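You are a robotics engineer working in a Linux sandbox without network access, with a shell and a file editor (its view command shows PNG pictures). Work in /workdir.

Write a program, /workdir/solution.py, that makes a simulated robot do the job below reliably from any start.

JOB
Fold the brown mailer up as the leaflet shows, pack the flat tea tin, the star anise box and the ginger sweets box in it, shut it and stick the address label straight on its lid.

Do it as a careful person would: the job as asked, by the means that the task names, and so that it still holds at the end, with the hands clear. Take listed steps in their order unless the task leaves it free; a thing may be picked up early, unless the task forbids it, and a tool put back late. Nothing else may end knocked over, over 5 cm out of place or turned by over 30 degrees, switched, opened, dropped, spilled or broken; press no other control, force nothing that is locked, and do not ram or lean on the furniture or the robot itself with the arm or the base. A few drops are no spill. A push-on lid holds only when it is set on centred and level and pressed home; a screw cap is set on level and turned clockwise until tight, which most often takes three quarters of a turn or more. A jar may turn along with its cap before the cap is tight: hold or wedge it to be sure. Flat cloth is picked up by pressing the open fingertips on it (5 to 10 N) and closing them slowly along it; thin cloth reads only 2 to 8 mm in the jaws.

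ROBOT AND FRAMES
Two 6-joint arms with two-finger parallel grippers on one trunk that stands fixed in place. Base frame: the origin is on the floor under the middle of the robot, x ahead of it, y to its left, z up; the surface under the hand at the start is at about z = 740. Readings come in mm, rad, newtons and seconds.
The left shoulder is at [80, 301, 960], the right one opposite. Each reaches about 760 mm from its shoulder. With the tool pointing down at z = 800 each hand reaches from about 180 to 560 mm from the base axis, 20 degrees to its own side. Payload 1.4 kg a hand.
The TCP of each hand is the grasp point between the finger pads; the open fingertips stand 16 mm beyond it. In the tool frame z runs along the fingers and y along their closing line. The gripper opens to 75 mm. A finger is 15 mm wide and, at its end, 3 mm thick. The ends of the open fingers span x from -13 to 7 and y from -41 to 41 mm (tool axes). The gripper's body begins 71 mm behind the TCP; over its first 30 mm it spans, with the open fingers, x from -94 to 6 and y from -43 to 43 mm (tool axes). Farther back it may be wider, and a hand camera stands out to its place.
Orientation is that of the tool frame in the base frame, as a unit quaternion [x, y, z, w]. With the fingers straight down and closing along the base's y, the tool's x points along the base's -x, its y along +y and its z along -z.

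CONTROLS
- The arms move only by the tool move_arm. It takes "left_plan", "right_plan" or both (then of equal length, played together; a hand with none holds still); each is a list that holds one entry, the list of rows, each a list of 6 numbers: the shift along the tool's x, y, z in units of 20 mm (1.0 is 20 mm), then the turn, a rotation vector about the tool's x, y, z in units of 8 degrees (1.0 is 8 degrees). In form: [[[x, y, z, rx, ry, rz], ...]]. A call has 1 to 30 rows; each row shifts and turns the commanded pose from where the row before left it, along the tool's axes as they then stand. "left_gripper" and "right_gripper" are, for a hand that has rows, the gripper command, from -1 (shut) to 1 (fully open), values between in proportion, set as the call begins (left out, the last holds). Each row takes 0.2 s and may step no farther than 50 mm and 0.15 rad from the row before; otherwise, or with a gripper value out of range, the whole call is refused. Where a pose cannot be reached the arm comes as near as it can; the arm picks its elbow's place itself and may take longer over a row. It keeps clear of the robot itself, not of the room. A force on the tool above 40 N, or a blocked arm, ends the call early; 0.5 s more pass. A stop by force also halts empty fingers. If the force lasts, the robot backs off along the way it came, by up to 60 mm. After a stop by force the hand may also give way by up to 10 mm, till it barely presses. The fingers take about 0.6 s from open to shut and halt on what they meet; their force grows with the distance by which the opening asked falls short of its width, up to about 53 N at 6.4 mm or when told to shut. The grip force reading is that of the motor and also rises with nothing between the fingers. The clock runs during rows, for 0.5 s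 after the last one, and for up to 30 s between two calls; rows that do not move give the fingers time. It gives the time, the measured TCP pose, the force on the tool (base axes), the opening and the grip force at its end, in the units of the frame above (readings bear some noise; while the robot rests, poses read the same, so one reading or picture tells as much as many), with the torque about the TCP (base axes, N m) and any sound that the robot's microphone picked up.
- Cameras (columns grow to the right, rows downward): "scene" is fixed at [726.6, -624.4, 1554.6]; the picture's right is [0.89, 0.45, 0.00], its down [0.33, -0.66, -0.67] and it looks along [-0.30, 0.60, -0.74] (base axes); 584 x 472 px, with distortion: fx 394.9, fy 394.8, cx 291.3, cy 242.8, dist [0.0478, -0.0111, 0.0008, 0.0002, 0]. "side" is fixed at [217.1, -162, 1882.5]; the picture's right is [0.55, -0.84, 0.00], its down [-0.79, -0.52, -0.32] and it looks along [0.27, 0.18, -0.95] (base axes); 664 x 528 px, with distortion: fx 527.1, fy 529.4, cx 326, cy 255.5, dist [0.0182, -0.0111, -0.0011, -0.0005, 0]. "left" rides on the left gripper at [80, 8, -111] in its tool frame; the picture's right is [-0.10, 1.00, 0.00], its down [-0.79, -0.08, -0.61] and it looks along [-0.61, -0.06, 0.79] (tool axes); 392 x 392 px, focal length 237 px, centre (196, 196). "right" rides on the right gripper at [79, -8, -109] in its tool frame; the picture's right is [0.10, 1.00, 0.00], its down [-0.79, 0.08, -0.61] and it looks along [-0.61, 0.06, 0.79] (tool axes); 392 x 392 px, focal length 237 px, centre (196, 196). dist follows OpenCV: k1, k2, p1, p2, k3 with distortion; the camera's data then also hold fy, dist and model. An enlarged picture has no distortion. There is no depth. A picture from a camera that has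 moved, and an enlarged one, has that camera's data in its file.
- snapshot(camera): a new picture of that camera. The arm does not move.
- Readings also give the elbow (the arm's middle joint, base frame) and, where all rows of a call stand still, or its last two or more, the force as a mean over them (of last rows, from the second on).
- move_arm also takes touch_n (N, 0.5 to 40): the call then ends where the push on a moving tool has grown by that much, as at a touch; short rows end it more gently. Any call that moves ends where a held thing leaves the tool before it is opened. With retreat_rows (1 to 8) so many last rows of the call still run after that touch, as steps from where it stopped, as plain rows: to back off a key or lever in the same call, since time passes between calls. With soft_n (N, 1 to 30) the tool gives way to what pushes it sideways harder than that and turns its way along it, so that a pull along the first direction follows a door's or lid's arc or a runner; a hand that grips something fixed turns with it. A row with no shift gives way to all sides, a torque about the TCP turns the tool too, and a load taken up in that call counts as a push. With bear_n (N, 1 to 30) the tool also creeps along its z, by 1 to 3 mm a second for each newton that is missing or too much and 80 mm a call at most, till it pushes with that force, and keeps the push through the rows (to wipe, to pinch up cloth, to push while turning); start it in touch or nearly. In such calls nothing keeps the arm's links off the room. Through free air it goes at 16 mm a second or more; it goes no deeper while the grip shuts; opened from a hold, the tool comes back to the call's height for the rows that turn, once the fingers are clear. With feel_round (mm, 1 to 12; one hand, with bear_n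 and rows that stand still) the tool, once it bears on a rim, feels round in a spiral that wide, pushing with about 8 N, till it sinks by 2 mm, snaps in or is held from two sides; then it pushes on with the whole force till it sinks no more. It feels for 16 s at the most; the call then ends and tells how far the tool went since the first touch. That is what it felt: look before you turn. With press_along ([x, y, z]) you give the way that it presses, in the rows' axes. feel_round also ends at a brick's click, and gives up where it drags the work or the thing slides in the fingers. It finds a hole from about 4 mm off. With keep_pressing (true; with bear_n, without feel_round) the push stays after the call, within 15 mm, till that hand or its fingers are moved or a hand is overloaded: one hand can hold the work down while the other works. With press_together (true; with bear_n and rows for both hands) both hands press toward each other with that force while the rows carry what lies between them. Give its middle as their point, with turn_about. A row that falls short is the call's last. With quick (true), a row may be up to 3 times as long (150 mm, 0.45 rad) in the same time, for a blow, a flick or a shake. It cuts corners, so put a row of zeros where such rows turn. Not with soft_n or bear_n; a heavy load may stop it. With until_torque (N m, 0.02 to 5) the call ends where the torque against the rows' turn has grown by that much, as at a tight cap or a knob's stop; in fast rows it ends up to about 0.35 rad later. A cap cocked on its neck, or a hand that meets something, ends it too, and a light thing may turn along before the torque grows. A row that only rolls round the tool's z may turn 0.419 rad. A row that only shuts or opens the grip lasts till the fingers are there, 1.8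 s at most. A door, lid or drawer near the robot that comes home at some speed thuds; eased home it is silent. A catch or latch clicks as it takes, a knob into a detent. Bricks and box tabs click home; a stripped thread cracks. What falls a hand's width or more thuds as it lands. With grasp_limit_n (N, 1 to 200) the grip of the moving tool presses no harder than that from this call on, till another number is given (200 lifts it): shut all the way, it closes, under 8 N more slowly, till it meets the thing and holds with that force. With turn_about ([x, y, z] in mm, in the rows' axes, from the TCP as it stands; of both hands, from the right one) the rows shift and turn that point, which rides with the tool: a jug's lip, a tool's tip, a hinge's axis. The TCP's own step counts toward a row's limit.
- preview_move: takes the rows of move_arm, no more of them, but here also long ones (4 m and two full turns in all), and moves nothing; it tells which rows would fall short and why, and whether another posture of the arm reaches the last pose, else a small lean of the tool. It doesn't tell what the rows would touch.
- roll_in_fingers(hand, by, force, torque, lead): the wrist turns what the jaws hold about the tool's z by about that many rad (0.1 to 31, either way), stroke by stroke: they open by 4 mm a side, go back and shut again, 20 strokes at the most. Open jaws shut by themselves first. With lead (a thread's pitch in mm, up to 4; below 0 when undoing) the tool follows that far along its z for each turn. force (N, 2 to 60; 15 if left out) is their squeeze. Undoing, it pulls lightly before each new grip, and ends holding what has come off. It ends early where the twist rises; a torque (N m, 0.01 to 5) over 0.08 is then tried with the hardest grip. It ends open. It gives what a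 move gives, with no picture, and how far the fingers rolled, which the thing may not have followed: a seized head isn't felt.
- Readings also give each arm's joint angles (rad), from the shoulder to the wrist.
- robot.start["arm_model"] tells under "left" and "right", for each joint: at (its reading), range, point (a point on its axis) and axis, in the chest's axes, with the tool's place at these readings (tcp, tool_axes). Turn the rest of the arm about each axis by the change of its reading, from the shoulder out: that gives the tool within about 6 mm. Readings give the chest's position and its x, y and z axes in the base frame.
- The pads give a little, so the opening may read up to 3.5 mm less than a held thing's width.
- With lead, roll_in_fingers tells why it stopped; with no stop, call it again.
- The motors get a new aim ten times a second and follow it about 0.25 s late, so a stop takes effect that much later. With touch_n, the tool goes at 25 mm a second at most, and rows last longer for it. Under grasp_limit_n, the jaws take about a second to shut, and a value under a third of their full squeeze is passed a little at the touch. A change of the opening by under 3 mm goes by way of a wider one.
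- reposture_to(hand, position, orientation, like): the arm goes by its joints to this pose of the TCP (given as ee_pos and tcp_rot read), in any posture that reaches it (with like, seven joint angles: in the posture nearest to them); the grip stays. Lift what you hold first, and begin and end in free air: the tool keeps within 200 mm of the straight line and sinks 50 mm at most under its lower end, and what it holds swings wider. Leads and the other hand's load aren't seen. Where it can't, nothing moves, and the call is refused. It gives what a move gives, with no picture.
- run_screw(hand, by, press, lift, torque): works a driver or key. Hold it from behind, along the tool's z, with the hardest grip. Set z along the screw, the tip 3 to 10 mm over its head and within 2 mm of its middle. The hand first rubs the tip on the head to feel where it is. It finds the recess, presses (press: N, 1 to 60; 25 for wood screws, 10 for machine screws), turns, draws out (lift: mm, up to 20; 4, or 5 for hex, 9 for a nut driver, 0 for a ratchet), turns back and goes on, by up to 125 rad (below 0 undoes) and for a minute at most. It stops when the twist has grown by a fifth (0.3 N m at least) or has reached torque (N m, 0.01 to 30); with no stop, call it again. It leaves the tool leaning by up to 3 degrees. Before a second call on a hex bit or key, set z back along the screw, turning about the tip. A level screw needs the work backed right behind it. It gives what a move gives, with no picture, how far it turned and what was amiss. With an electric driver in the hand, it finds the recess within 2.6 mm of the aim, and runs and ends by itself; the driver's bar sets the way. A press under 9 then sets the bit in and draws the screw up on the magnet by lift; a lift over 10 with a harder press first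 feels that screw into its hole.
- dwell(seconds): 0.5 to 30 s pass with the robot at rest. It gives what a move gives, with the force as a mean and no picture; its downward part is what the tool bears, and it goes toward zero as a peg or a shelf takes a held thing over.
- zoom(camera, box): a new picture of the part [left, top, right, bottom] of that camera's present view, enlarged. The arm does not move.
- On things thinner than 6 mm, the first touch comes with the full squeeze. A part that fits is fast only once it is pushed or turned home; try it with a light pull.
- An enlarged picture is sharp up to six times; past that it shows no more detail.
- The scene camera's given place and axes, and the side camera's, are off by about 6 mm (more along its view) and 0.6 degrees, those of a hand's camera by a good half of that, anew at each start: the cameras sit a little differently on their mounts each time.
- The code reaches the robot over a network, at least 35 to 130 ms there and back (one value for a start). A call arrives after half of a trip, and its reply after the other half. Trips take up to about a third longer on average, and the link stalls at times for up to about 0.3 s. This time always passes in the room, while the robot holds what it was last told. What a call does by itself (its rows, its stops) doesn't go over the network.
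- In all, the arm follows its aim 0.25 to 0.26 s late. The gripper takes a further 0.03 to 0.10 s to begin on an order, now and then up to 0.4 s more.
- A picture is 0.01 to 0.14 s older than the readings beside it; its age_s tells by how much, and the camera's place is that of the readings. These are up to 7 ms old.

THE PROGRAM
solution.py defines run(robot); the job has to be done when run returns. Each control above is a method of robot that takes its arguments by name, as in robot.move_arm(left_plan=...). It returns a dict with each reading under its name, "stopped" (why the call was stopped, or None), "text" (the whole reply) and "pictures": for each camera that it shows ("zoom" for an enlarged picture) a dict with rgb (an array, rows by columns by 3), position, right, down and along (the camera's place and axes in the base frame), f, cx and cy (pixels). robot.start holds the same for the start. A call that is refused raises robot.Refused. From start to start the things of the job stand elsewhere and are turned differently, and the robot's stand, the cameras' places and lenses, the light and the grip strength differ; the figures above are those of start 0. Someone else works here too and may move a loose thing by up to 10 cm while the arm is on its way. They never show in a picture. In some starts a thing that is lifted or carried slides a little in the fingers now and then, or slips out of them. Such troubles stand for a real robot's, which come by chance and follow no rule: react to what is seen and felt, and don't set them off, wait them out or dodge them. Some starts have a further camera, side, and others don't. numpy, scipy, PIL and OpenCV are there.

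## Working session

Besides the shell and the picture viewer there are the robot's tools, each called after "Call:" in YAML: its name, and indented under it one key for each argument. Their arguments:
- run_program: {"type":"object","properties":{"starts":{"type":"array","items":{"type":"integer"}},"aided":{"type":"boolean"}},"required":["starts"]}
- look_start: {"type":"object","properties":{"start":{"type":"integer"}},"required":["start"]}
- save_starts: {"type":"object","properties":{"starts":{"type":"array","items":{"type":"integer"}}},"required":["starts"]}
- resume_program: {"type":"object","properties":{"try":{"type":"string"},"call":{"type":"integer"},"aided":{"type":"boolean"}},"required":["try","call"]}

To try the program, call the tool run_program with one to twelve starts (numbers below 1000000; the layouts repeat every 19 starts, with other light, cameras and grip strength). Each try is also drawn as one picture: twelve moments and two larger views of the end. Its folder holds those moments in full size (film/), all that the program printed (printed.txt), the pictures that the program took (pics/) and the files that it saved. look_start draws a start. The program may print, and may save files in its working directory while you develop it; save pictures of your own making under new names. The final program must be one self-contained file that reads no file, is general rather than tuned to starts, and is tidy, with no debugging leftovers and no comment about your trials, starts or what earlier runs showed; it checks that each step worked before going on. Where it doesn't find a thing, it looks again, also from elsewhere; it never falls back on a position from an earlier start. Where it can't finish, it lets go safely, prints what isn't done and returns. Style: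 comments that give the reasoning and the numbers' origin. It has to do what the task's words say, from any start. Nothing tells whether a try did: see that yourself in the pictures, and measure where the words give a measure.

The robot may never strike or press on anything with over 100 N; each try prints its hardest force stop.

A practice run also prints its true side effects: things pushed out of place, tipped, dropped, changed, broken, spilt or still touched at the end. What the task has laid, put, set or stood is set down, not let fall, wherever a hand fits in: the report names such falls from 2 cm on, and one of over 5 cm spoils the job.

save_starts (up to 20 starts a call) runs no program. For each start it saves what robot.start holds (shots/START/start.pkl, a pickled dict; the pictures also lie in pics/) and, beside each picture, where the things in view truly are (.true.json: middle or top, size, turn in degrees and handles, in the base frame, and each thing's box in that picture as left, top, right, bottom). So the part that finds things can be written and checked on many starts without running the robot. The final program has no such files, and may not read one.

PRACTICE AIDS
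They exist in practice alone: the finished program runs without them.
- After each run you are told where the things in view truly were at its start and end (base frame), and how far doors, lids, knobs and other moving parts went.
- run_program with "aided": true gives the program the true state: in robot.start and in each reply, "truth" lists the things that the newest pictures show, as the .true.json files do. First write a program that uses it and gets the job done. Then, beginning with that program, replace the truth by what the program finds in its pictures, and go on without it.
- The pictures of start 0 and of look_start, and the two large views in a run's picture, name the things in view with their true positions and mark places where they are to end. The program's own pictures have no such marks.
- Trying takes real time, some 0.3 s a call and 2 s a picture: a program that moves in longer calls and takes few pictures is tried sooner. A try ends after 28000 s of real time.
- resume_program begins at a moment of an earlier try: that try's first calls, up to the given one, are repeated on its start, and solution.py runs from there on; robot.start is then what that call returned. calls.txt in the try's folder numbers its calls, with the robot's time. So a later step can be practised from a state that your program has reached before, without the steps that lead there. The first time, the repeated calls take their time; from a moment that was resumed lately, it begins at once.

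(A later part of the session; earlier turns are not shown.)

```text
truly, at the end (base frame, mm): brown mailer middle [394.0, 99.0, 741.0], turned -73.0 degrees; flat tea tin middle [401.0, 70.0, 751.0], turned 108.0 degrees; brown mailer inside top [398.0, 100.0, 743.0], turned -73.0 degrees; star anise box middle [382.0, 132.0, 751.0], turned 108.0 degrees; ginger sweets box middle [391.0, 105.0, 768.0], turned -73.0 degrees; address label middle [401.0, 75.0, 810.0], turned -73.0 degrees; brown mailer left wall top middle [367.0, 185.0, 811.0], turned to 82.2 degrees (shut 90.0, open 0.0); brown mailer left front ear middle [336.0, 175.0, 775.0], turned to 89.5 degrees (shut 90.0, open 0.0); brown mailer right wall top middle [420.0, 13.0, 811.0], turned to 81.3 degrees (shut 90.0, open 0.0); brown mailer left lid wing middle [371.0, 178.0, 783.0], turned to 89.2 degrees (shut 90.0, open 0.0); brown mailer left outer wall middle [367.0, 188.0, 776.0], turned to 89.6 degrees (shut 90.0, open 0.0); brown mailer left inner wall middle [369.0, 182.0, 777.0], turned to 97.2 degrees (shut 90.0, open 0.0); brown mailer right front ear middle [388.0, 3.0, 775.0], turned to 89.5 degrees (shut 90.0, open 0.0); brown mailer left back ear middle [398.0, 194.0, 774.0], turned to 89.5 degrees (shut 90.0, open 0.0); brown mailer right lid wing middle [419.0, 21.0, 783.0], turned to 91.5 degrees (shut 90.0, open 0.0); brown mailer right inner wall middle [419.0, 16.0, 778.0], turned to 98.0 degrees (shut 90.0, open 0.0)
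truly, parts that move: brown mailer right inner wall turns from 90 (shut) to 0 (open) degrees: 0 at the start, 0 to 110.2 on the way, 98 at the end; brown mailer right wall top turns from 90 (shut) to 0 (open) degrees: 0 at the start, 0 to 98.8 on the way, 81.3 at the end; brown mailer right outer wall turns from 90 (shut) to 0 (open) degrees: -0 at the start, -0.3 to 90.4 on the way, 89.7 at the end; brown mailer right back ear turns from 90 (shut) to 0 (open) degrees: 0 at the start, -25.1 to 141.6 on the way, 89.5 at the end; brown mailer right lid wing turns from 90 (shut) to 0 (open) degrees: 0 at the start, -1.1 to 154.5 on the way, 91.5 at the end; brown mailer right front ear turns from 90 (shut) to 0 (open) degrees: -0 at the start, -12.5 to 152.4 on the way, 89.5 at the end; brown mailer front wall turns from 90 (shut) to 0 (open) degrees: 0 at the start, 0 to 142.3 on the way, 89.1 at the end; brown mailer back wall turns from 90 (shut) to 0 (open) degrees: -0 at the start, -0.4 to 146.9 on the way, 91.1 at the end
tag 232348-5131
    label at [4.9 0.  0.3] [99.3]
#568 == stick_label t=1408: box 394,99,741 y-73
#569 == end t=1409: box 394,99,741 y-73 back=91 flap=88 front=89 LBear=90 LFear=90 Lliner=97 Lrim=82 Lwall=90 Lwing=89 lid=91 RBear=90 RFear=90 Rliner=98 Rrim=81 Rwall=90 Rwing=92
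 real 2247 cpu 215

start 76: the program ran to its end; ended at 1569 s after 667 calls; force stops 0; side effects: none; picture: runs/060_start76/film.png
truly, at the start (base frame, mm): brown mailer middle [465.0, 142.0, 741.0], turned 118.0 degrees; flat tea tin middle [429.0, 566.0, 748.0], turned 43.0 degrees; brown mailer inside top [461.0, 140.0, 743.0], turned 118.0 degrees; star anise box middle [354.0, 437.0, 748.0], turned 95.0 degrees; ginger sweets box middle [568.0, 418.0, 748.0], turned -177.0 degrees; address label middle [527.0, -213.0, 815.0], turned -126.0 degrees; brown mailer lid middle [300.0, 56.0, 741.0], turned to -0.0 degrees (shut 90.0, open 0.0); brown mailer tuck flap middle [222.0, 15.0, 741.0], turned to -0.0 degrees (shut 90.0, open 0.0); brown mailer left lid wing middle [350.0, -40.0, 741.0], turned to 0.0 degrees (shut 90.0, open 0.0); brown mailer back wall middle [382.0, 99.0, 741.0], turned to -0.0 degrees (shut 90.0, open 0.0); brown mailer right lid wing middle [250.0, 151.0, 741.0], turned to 0.0 degrees (shut 90.0, open 0.0); brown mailer left back ear middle [437.0, -4.0, 741.0], turned to 0.0 degrees (shut 90.0, open 0.0); brown mailer right back ear middle [329.0, 202.0, 741.0], turned to 0.0 degrees (shut 90.0, open 0.0); brown mailer left outer wall middle [524.0, 29.0, 741.0], turned to -0.0 degrees (shut 90.0, open 0.0); brown mailer left wall top middle [542.0, -5.0, 741.0], turned to 0.0 degrees (shut 90.0, open 0.0); brown mailer right outer wall middle [405.0, 255.0, 741.0], turned to -0.0 degrees (shut 90.0, open 0.0)
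truly, at the end (base frame, mm): brown mailer middle [383.0, 103.0, 741.0], turned -72.0 degrees; flat tea tin middle [389.0, 73.0, 751.0], turned 108.0 degrees; brown mailer inside top [387.0, 104.0, 743.0], turned -72.0 degrees; star anise box middle [374.0, 133.0, 751.0], turned 109.0 degrees; ginger sweets box middle [387.0, 108.0, 768.0], turned 108.0 degrees; address label middle [393.0, 84.0, 810.0], turned -70.0 degrees; brown mailer left wall top middle [355.0, 189.0, 811.0], turned to 81.0 degrees (shut 90.0, open 0.0); brown mailer right wall top middle [411.0, 17.0, 811.0], turned to 81.8 degrees (shut 90.0, open 0.0); brown mailer left lid wing middle [359.0, 182.0, 783.0], turned to 89.2 degrees (shut 90.0, open 0.0); brown mailer left front ear middle [324.0, 178.0, 775.0], turned to 89.5 degrees (shut 90.0, open 0.0); brown mailer left outer wall middle [354.0, 192.0, 776.0], turned to 89.7 degrees (shut 90.0, open 0.0); brown mailer left inner wall middle [356.0, 185.0, 778.0], turned to 98.3 degrees (shut 90.0, open 0.0); brown mailer right front ear middle [380.0, 7.0, 775.0], turned to 89.5 degrees (shut 90.0, open 0.0); brown mailer left back ear middle [386.0, 199.0, 774.0], turned to 89.5 degrees (shut 90.0, open 0.0); brown mailer right lid wing middle [409.0, 27.0, 783.0], turned to 92.6 degrees (shut 90.0, open 0.0); brown mailer right inner wall middle [410.0, 21.0, 778.0], turned to 97.6 degrees (shut 90.0, open 0.0)
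truly, parts that move: brown mailer lid turns from 90 (shut) to 0 (open) degrees: -0 at the start, -12.9 to 91.2 on the way, 91.1 at the end; brown mailer tuck flap turns from 90 (shut) to 0 (open) degrees: -0 at the start, -0.9 to 134 on the way, 88.5 at the end; brown mailer left lid wing turns from 90 (shut) to 0 (open) degrees: 0 at the start, -20.5 to 146.2 on the way, 89.2 at the end; brown mailer back wall turns from 90 (shut) to 0 (open) degrees: -0 at the start, -0.7 to 148.2 on the way, 91.1 at the end; brown mailer right lid wing turns from 90 (shut) to 0 (open) degrees: 0 at the start, -1.3 to 156.6 on the way, 92.6 at the end; brown mailer left back ear turns from 90 (shut) to 0 (open) degrees: 0 at the start, -27.8 to 145.4 on the way, 89.5 at the end; brown mailer right back ear turns from 90 (shut) to 0 (open) degrees: 0 at the start, -27.8 to 140.5 on the way, 89.5 at the end; brown mailer left outer wall turns from 90 (shut) to 0 (open) degrees: -0 at the start, -0 to 90.4 on the way, 89.7 at the end
tag 232348-3651
    label at [1.  4.9 1.4] [96.]
#666 == stick_label t=1567: box 383,103,741 y-72
#667 == end t=1568: box 383,103,741 y-72 back=91 flap=88 front=89 LBear=90 LFear=90 Lliner=98 Lrim=81 Lwall=90 Lwing=89 lid=91 RBear=90 RFear=90 Rliner=98 Rrim=82 Rwall=90 Rwing=93
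 real 2539 cpu 239
```

```bash
cd /workdir && wc -l src/*.py exp/*.py && ls runs | tail -15 && cat runs/060_start82/log.txt | tail -70
```

```text
    10 src/00_head.py
   126 src/10_geom.py
    81 src/20_mailer.py
   114 src/30_vision.py
   107 src/35_things.py
   111 src/40_arm.py
   138 src/45_room.py
   154 src/47_track.py
   200 src/50_rig.py
   203 src/55_sight.py
   177 src/60_hands.py
   197 src/65_goods.py
   229 src/70_fold.py
    89 src/75_lid.py
   132 src/78_label.py
   128 src/80_job.py
    17 exp/a.py
     4 exp/b.py
    31 exp/base0.py
   161 exp/dev.py
    13 exp/e1.py
    28 exp/e2.py
     2 exp/e3.py
    26 exp/e4.py
    21 exp/e5.py
     9 exp/t.py
  2508 total
059_start90
059_start93
059_start94
060_start76
060_start78
060_start79
060_start82
060_start83
060_start84
060_start86
060_start87
060_start90
060_start94
060_start95
060_start96
#397 roll: box 405,107,742 y-81 Rliner=64 |r tip 82,-7,33 err -3,5,4 F -2,1,3 op 23.1
#398 roll: Rliner=66 |r tip 83,-7,29 err -5,5,7 F 3,-6,13 op 22.6
#399 roll: |r tip 84,-7,27 err -7,5,11 F -0,-4,23 op 22.6
#400 roll: |r tip 84,-7,25 err -9,5,14 F 0,-7,28 op 22.6
#403 squeezed: Rliner=70 Rrim=94 Rwall=89 |r tip 84,-5,30 err -7,1,0 F -6,5,0 op 21.6
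#404 wiped: |r tip 85,-6,24 err -12,14,16 F -1,-3,21 op 21.8
#407 squeezed: box 406,106,743 y-81 tilt1 Rliner=86 Rrim=82 |r tip 85,-4,31 err -5,2,1 F -3,5,-1 op 18.2
#408 wiped: box 406,107,742 y-81 Rliner=89 Rrim=80 |r tip 87,-7,22 err -13,19,18 F 2,-3,25 op 17.9
#411 squeezed: box 406,106,743 y-81 tilt1 Rliner=102 Rrim=72 |r tip 87,-4,30 err -4,2,-0 F -2,3,-0 op 13.5
#412 wiped: box 405,107,742 y-81 Rliner=106 Rrim=75 |r tip 92,-9,20 err -10,22,19 F 2,-3,28 op 8.8
  #413 heard: click, click
#415 squeezed: box 405,106,742 y-81 Rliner=99 Rrim=81 |r tip 90,-5,29 err -1,1,-1 F -5,7,-0 op 8.8
#416 wiped: Rwall=90 |r tip 94,-9,18 err -10,23,18 F 2,-5,26 op 8.8
#424 look carry: 399,105,-73 sh 70
#431 look fold_r: 399,106,-74 sh 70
#432 == fold_right t=1009: box 396,107,741 y-74
    l set the flat tea tin down cost max 2.4 at 0, mean 2.4
    found flat t err 0,1,-0 sh 89
#437 gripped: |l tip -337,38,31 err 1,-3,-2 F -0,-0,-3 op 52.0
#443 look transf: 398,106,-73 sh 64
    found flat t err -0,-0,0 sh 63
    l set the star anise box down cost max 3.4 at 0, mean 3.4
    found star a err -4,-16,1 sh 96
#452 gripped: |l tip -305,155,32 err 2,-1,-1 F 0,1,-3
    found star a err 2,1,0 sh 73
    found star a err 1,2,0 sh 86
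    found star a err 1,1,0 sh 97
#462 gripped: |l tip -380,206,31 err 1,-2,-1 F 1,-1,-4 op 45.0
#467 look transf: 399,105,-73 sh 65
    found star a err 1,-0,1 sh 55
    found ginger err 0,-0,-0 sh 94
#476 gripped: |l tip -213,231,27 err 0,-3,-4 F -0,-1,-3 op 47.3
#481 look transf: 398,106,-74 sh 68
    found ginger err 5,2,3 sh 51
#490 look pack_g: 398,106,-74 sh 71
#491 == pack_goods t=1108:
#494 pinch: box 396,107,742 y-73 front=89 |l tip -29,-59,46 err 1,0,2 F -1,0,0 op 2.6
#497 look grip_f: 399,105,-73 sh 73 front=91
#500 swept: box 396,109,742 y-73 lid=-4 Rwing=157 |r tip 45,46,135 err 1,-1,-4 F 2,-6,2
#506 look crease: 398,107,-72 sh 64 Rwing=94
    r hold the front wall cost max 2.3 at 1, mean 1.8
#512 pinch: box 398,110,742 y-72 lid=-1 Rwing=93 |r tip 45,-57,42 err -0,2,-2 F -0,-1,-0 op 2.3
#515 look grip_f: 400,108,-72 sh 62 front=93
#518 swept: box 399,108,742 y-73 Lwing=152 lid=-5 |l tip -43,40,136 err 0,-3,-1 F -1,-7,1
#524 look crease: 402,106,-73 sh 61 Lwing=95
#527 pinch: flap=-1 Lwing=90 |l tip -34,59,227 err 1,-0,2 F -1,-1,2 op 2.1
#528 swept: box 402,108,742 y-74 back=83 flap=96 lid=-15 |l tip -35,73,188 err 2,-1,1 F -5,-4,5 op 2.1
#536 look bend_p: 403,107,-73 sh 61 back=84 lid=-0 flap=55
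#539 swept: box 400,109,741 y-73 flap=86 lid=4 |l tip -2,58,190 err 1,-1,2 F 3,4,4 op 61.9
#541 swept: flap=121 |l tip -3,61,160 err -0,-5,4 F -1,-2,4 op 61.9
#543 swept: flap=128 lid=8 |l tip -1,44,150 err 2,3,4 F -2,-3,1 op 44.2
#549 look wedged: 395,104,-73 sh 66 lid=4 flap=131
#551 swept: box 390,106,741 y-72 back=91 lid=32 |l tip -2,-6,123 err 5,10,7 F 3,4,2 op 46.3
  #552 stopped in row 2 (left hand): the held thing left the tool; the commanded pose is now the measured one
  #554 stopped in row 3 (left hand): the held thing left the tool; the commanded pose is now the measured one
#555 swept: box 387,103,741 y-72 flap=134 lid=69 |l tip 1,-27,79 err 5,3,6 F -1,2,4 op 41.1
#557 swept: box 386,104,741 y-72 flap=104 lid=73 |l tip -2,-37,82 err 4,5,4 F 0,-0,3 op 54.3
#559 swept: box 384,104,741 y-71 flap=100 lid=78 |l tip -3,-47,80 err 3,5,3 F 1,0,1 op 68.4
#570 look tuck: 386,102,-72 sh 65 lid=90 flap=93
#571 == shut t=1297: flap=90
    found feeder err 1,0,0 sh 94
#579 label: |r tip 510,-97,160 err -0,-0,-2 F 1,-0,-2 op 0.3
#582 look fetch_: 387,103,-71 sh 66 LFear=86
    label at [ 0.3 -2.2 -0.7] [62.1]
#587 label: box 370,135,741 y-62 flap=91 lid=88 |r tip 20,-26,85 err 0,0,2 F -1,0,2 op 0.3
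#603 look stick_: 378,122,-60 sh 26 ERR 40,-1,-0
#603 look stick_: 359,157,-60 sh 62
    label at [37.4 -3.8 -9.2] [85.8]
TROUBLE stick_label the label does not lie straight on the lid []
#607 == end t=1387: box 357,159,741 y-60 back=91 flap=90 front=89 LBear=90 LFear=90 Lliner=98 Lrim=82 Lwall=90 Lwing=90 lid=90 RBear=90 RFear=90 Rliner=93 Rrim=86 Rwall=90 Rwing=92
```

```bash
cd /workdir && cat src/78_label.py src/80_job.py
```

```text
# ---------------------------------------------------------------- the label

# Where the leaflet's view from above has it.
LABEL_ON_LID = pose((20, 0, 70.5))
HOVER = pose(25 * Z)
# The jaws pinch the end that juts out of the feeder. That end stays straight, and the paper bends 18 mm farther on.
LABEL_PINCH, LABEL_BEND = -33.0, -15.0


def label_pinch(tilt, skew, flip):
    """The hand's pose in the frame of a label that lies flat but for its pinched end."""
    return turn(X, -tilt, LABEL_BEND * Y) @ hand(LABEL_PINCH * Y, toward(90 + skew), flip * X)


def label_raised(slope):
    """The shift of the pinched end when the label stands on its far edge at this slope."""
    return pose((LABEL_SIZE[1] / 2 - LABEL_BEND) * (Y + toward(-90, slope)))


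def label_slope(pinch):
    """The label hangs 7 degrees steeper than the jaws."""
    return np.degrees(np.arccos(abs(pinch[2, 1]))) + 7


class Labeller(Closer):
    def spot_feeder(self):
        """Look at the feeder from close by, and tell whether the label is on it."""
        side, near = "right", self.things["feeder"] @ LABEL_ON_FEEDER
        view = self.watch(side, near[:3, 3], near[:3, 3] + 215 * Z + 95 * unit((ARM_BASE[side] - near[:3, 3]) * (1, 1, 0)))
        *spot, yaw = spot_of(near)
        T, shares = LOOKS["feeder"].seek([view], np.add(spot, -110), np.add(spot, 110), (yaw - 60, yaw + 60))
        note("found", "feeder", T, shares)
        if shares[0] > 0.5:
            self.things["feeder"] = T
        return shares[0] > 0.5

    def label_offset(self, expected):
        """How the label lies off its expected pose, within its plane, as the left hand sees it; None if it doesn't."""
        for viewpoint in ((-10, 60, 230), (-70, 130, 270)):
            view = self.watch("left", expected[:3, 3], expected[:3, 3] + viewpoint)
            note("views", "label", [view])
            view.camera = pose(TABLE_Z * Z) @ inverse(expected) @ view.camera
            T, shares = LOOKS["label"].seek([view], (-32, -32), (32, 32), (-45, 46))
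            note("label at", spot_of(T), shares * 100)
            if shares[0] > 0.4:
                return pose(-TABLE_Z * Z) @ T
        return None

    def peel_label(self):
        """Peel the label off the feeder. Returns the hand's pose in its frame for laying it."""
        side, label, goal = "right", self.things["feeder"] @ LABEL_ON_FEEDER, self.place @ LABEL_ON_LID
        # The lower finger goes under the jutting end and raises it to the hand's tilt; only then do the jaws shut.
        openings = (32, 32, 24, 8, 0, 0, 0, 0)

        def way(take, lay, *grasp):
            T, upper, pinch = label_pinch(take, *grasp), toward(90, 90 - take), label_pinch(lay, *grasp)
            tip = apply(T, TIP)
            lower = [(0, -57, -7), (0, -33, -7), tip - 5 * Z, tip, tip + Z]
            poses = [label @ pose(at + opening / 2 * upper - tip) @ T for at, opening in zip(lower, openings)]
            return poses + [label @ pose((0, 22, 75)) @ T, goal @ HOVER @ label_raised(label_slope(pinch)) @ pinch, goal @ pinch]

        self.label_waits = False
        choices = list(itertools.product((40, 48, 56, 64), (22, 31, 40, 48), range(-24, 65, 8), (1, -1)))
        poses = self.best(side, [way(*choice) for choice in choices], openings, "take the label", ["lid", "feeder"],
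                          [(skew / 60) ** 2 + abs(take - lay) / 80 + (lay > 40) for take, lay, skew, _ in choices])
        self.travel(side, poses[0], opening=openings[0], margin=25)
        for T, opening in zip(poses[1:5], openings[1:]):
            self.go(side, T, opening=opening, step=7, grasp_limit_n=200)
        self.go(side, *(pose(z * Z + z * z / 250 * label[:3, 1]) @ poses[4] for z in (10, 25, 45)), poses[5], step=6)
        note("label", side)
        return inverse(goal) @ poses[-1]

    def fetch_label(self):
        """Bring the label over the lid. Returns the hand's pose in its frame, and how it has shifted in the fingers."""
        if not self.spot_feeder():
            self.survey("right", ["feeder"])
            self.spot_feeder()
        for _ in range(4):
            pinch = self.peel_label()
            self.look(busy="right")
            hover, slope = self.place @ LABEL_ON_LID @ HOVER, label_slope(pinch)
            self.travel("right", hover @ label_raised(slope) @ pinch, margin=40)
            offset = self.label_offset(hover @ turn(X, -slope, LABEL_SIZE[1] / 2 * Y))
            if offset is not None:
                return pinch, offset
            self.park("left")
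            if not self.spot_feeder():
                break
        raise Trouble("the label is not in the fingers")

    def stick_label(self):
        pinch, offset = self.fetch_label()
        self.lay_label(self.place @ LABEL_ON_LID, inverse(offset), pinch)
        self.look()
        self.ensure("lid", 86, self.press_lid, "left")
        offset = self.label_offset(self.place @ LABEL_ON_LID)
        self.park("left")
        if offset is None or not within(offset, np.eye(4), 15, 8):
            raise Trouble("the label does not lie straight on the lid")

    def lay_label(self, goal, correction, pinch):
        """Set the label's far edge on the lid, lower the rest, and let go while the other hand pins it."""
        side, aim = "right", goal @ correction
        self.go(side, aim @ HOVER @ label_raised(label_slope(pinch)) @ pinch)
        self.go(side, *(aim @ label_raised(a) @ pinch for a in np.linspace(label_slope(pinch), 1, 6)), step=6)
        note("label", side)
        self.dab(OTHER[side], goal, [(0, 32), (0, 12), (0, -6)])
        self.go(side, aim @ pose(-4 * Y) @ pinch, opening=9)
        self.go(side, aim @ pose((0, -20, -4)) @ pinch, aim @ pose((0, -45, 5)) @ pinch, step=6)
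        self.park(side)
        self.dab(OTHER[side], goal, [(x, y) for y in (38, 20, 0, -22, -38) for x in (21, 0, -21)])
        self.let_go(OTHER[side])

    def dab(self, side, frame, spots):
        """Press on these spots one after another, and stay on the last. Wiping would drag the box along."""
        if side in self.holding:
            T = self.arms[side].pose
            self.go(side, T, pose(8 * Z) @ T)
        else:
            pressed = pose(apply(frame, (*spots[0], 0)) - STANCES @ TIP, STANCES)
            last = frame[:3, :2] @ np.subtract(spots[-1], spots[0])
            above, T, _ = self.best(side, np.stack([pose(v) @ pressed for v in (25 * Z, 0 * Z, last)], 1), 0,
                                    "press the label", ["lid"], 3 * STANCES[:, 2, 2])
            self.travel(side, above, opening=0)
        path = []
        for spot in spots:
            T = pose(apply(frame, (*spot, 0)) - T[:3, :3] @ TIP, T[:3, :3])
            path += [pose(7 * Z) @ T, T, *3 * [pressing(side, T, -7 * Z)], T, pose(7 * Z) @ T]
        self.go(side, *path[:-2], step=22)
        self.holding[side] = 0, [0 * Z, 30 * Z]


# ---------------------------------------------------------------- the job

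class Job(Labeller):
    def get_bearings(self):
        """Find everything and calibrate both arms on the blank; if that is moved meanwhile, begin again."""
        for attempt in range(3):
            self.place = None
            for arm in self.arms.values():
                arm.forget()
            try:
                self.park("right", "left")
                self.find_blank()
                place = self.place
                for side in SIDES:
                    # While the table is unknown the hand stays high and near the body.
                    self.calibrate(side, PERCH[side] + (30, -150, -110), PERCH[side] + (210, 150, -10), 3)
                    self.survey(side, list(GOODS) if side == "left" else ["feeder", "leaflet"])
                    self.park(side)
                for side in SIDES:
                    middle = (place[:3, 3] + WORK_PLACE[:3, 3]) / 2
                    self.calibrate(side, middle + (-220, -220, 45), middle + (220, 220, 160), 10)
                    self.park(side)
                self.look()
                if within(self.place, place, 2.5, 1):
                    return self.centre_frame()
                raise Trouble("the blank does not lie still")
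            except Trouble as trouble:
                note("again", trouble)
                if attempt == 2:
                    raise

    def raise_walls(self):
        self.ensure("back", 30, self.start_back, "left")
        self.ensure("front", 38, self.push_front, "left", 105)
        self.ensure("front", 77, self.push_front, "left", 149)
        self.ensure("back", 78, self.push_back, "left", 149)

    def turn_ears_in(self):
        self.fold_ears("right")
        self.fold_ears("left")

    def clear_liners_way(self, side):
        """A back that leans outward lifts its ear into the rim's way, and a wing that is bent forward catches the liner."""
        if not self.locked:
            self.square_back(side)
        for _ in range(2):
            wing_tip = apply(folded(self.angles)[side + " wing"], (SIGN[side] * 141.7, 190, CARD))
            if wing_tip[1] < 54:
                self.square_back(side)
            elif self.angles["back"] < 83:
                self.push_back(side, 94)

    def lock_side(self, side):
        self.ensure(side + " wall", 28, self.raise_side, side)
        for _ in range(3):
            self.clear_liners_way(side)
            self.roll_liner(side)
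            if side + " liner" in self.locked:
                return
        raise Trouble(f"the {side} liner's tabs did not click into their slots")

    def fold_left(self):
        self.lock_side("left")

    def fold_right(self):
        self.set_opening("left", 0)
        self.park("right")
        # The right hand has to get in low between the feeder and the box.
        feeder = [obstacle(name, self.things["feeder"]) for name in ("feeder", "label")]
        lane = list(itertools.product((240, 280, 320), (-20, -70), (10, 70)))
        place = max((pose(y * Y) @ WORK_PLACE for y in range(0, 91, 10)),
                    key=lambda T: min(52, *(o.distance(apply(T, lane)).min() for o in feeder)))
        self.carry("left", [place], {"right wall": 10})
        self.lock_side("right")
        self.park("right")
        self.carry("left", [PACK_PLACE])
        self.let_go("left")
        self.look()

    def pack_goods(self):
        for name, spot in PACKED.items():
            self.transfer(name, [self.place @ pose(spot)], 100 - spot[2])
        self.look()

    def shut(self):
        self.turn_wings_in(142)
        self.ensure("lid", 86, self.close_lid, "left")

    def close_lid(self, side):
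        flap_tip = apply(folded(self.angles)["flap"], (0, 305, 0))
        if flap_tip[1] > -68 and flap_tip[2] < 64:
            return self.press_lid(side)
        # The box has to be held unless the flap lies about level, so that the push on it goes down into the table.
        if self.angles["lid"] + self.angles["flap"] > 78:
            self.park(OTHER[side])
            self.look()
        elif OTHER[side] not in self.holding:
            self.grip_front(OTHER[side], [self.bent(flap=75)])
        self.ensure("flap", 46, self.bend_flap, side)
        self.tuck(side)

    def give_up(self):
        """Set down what is carried, let go of the mailer and get the hands clear."""
        for side, arm in self.arms.items():
            try:
                if side == self.carrying:
                    self.go(side, pose((TABLE_Z - apply(arm.pose, TIP)[2]) * Z) @ arm.pose, step=8, touch_n=8)
                    self.go(side, pose(4 * Z) @ arm.goal, opening=arm.opening + 10)
                self.park(side)
            except (Trouble, self.robot.Refused) as trouble:
                print(f"The {side} hand stays where it is: {trouble}.")


def run(robot):
    job = Job(robot)
    steps = {"finding the things": [job.get_bearings],
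             "folding the mailer up": [job.lay_out, job.raise_walls, job.turn_ears_in, job.fold_left, job.fold_right],
             "packing it": [job.pack_goods], "shutting it": [job.shut], "sticking the label on": [job.stick_label]}
    try:
        for name in list(steps):
            for step in steps[name]:
                step()
            del steps[name]
    except (Trouble, robot.Refused) as trouble:
        job.give_up()
        print(f"Stopped, as {trouble}. Not done: {', '.join(steps)}.")
```

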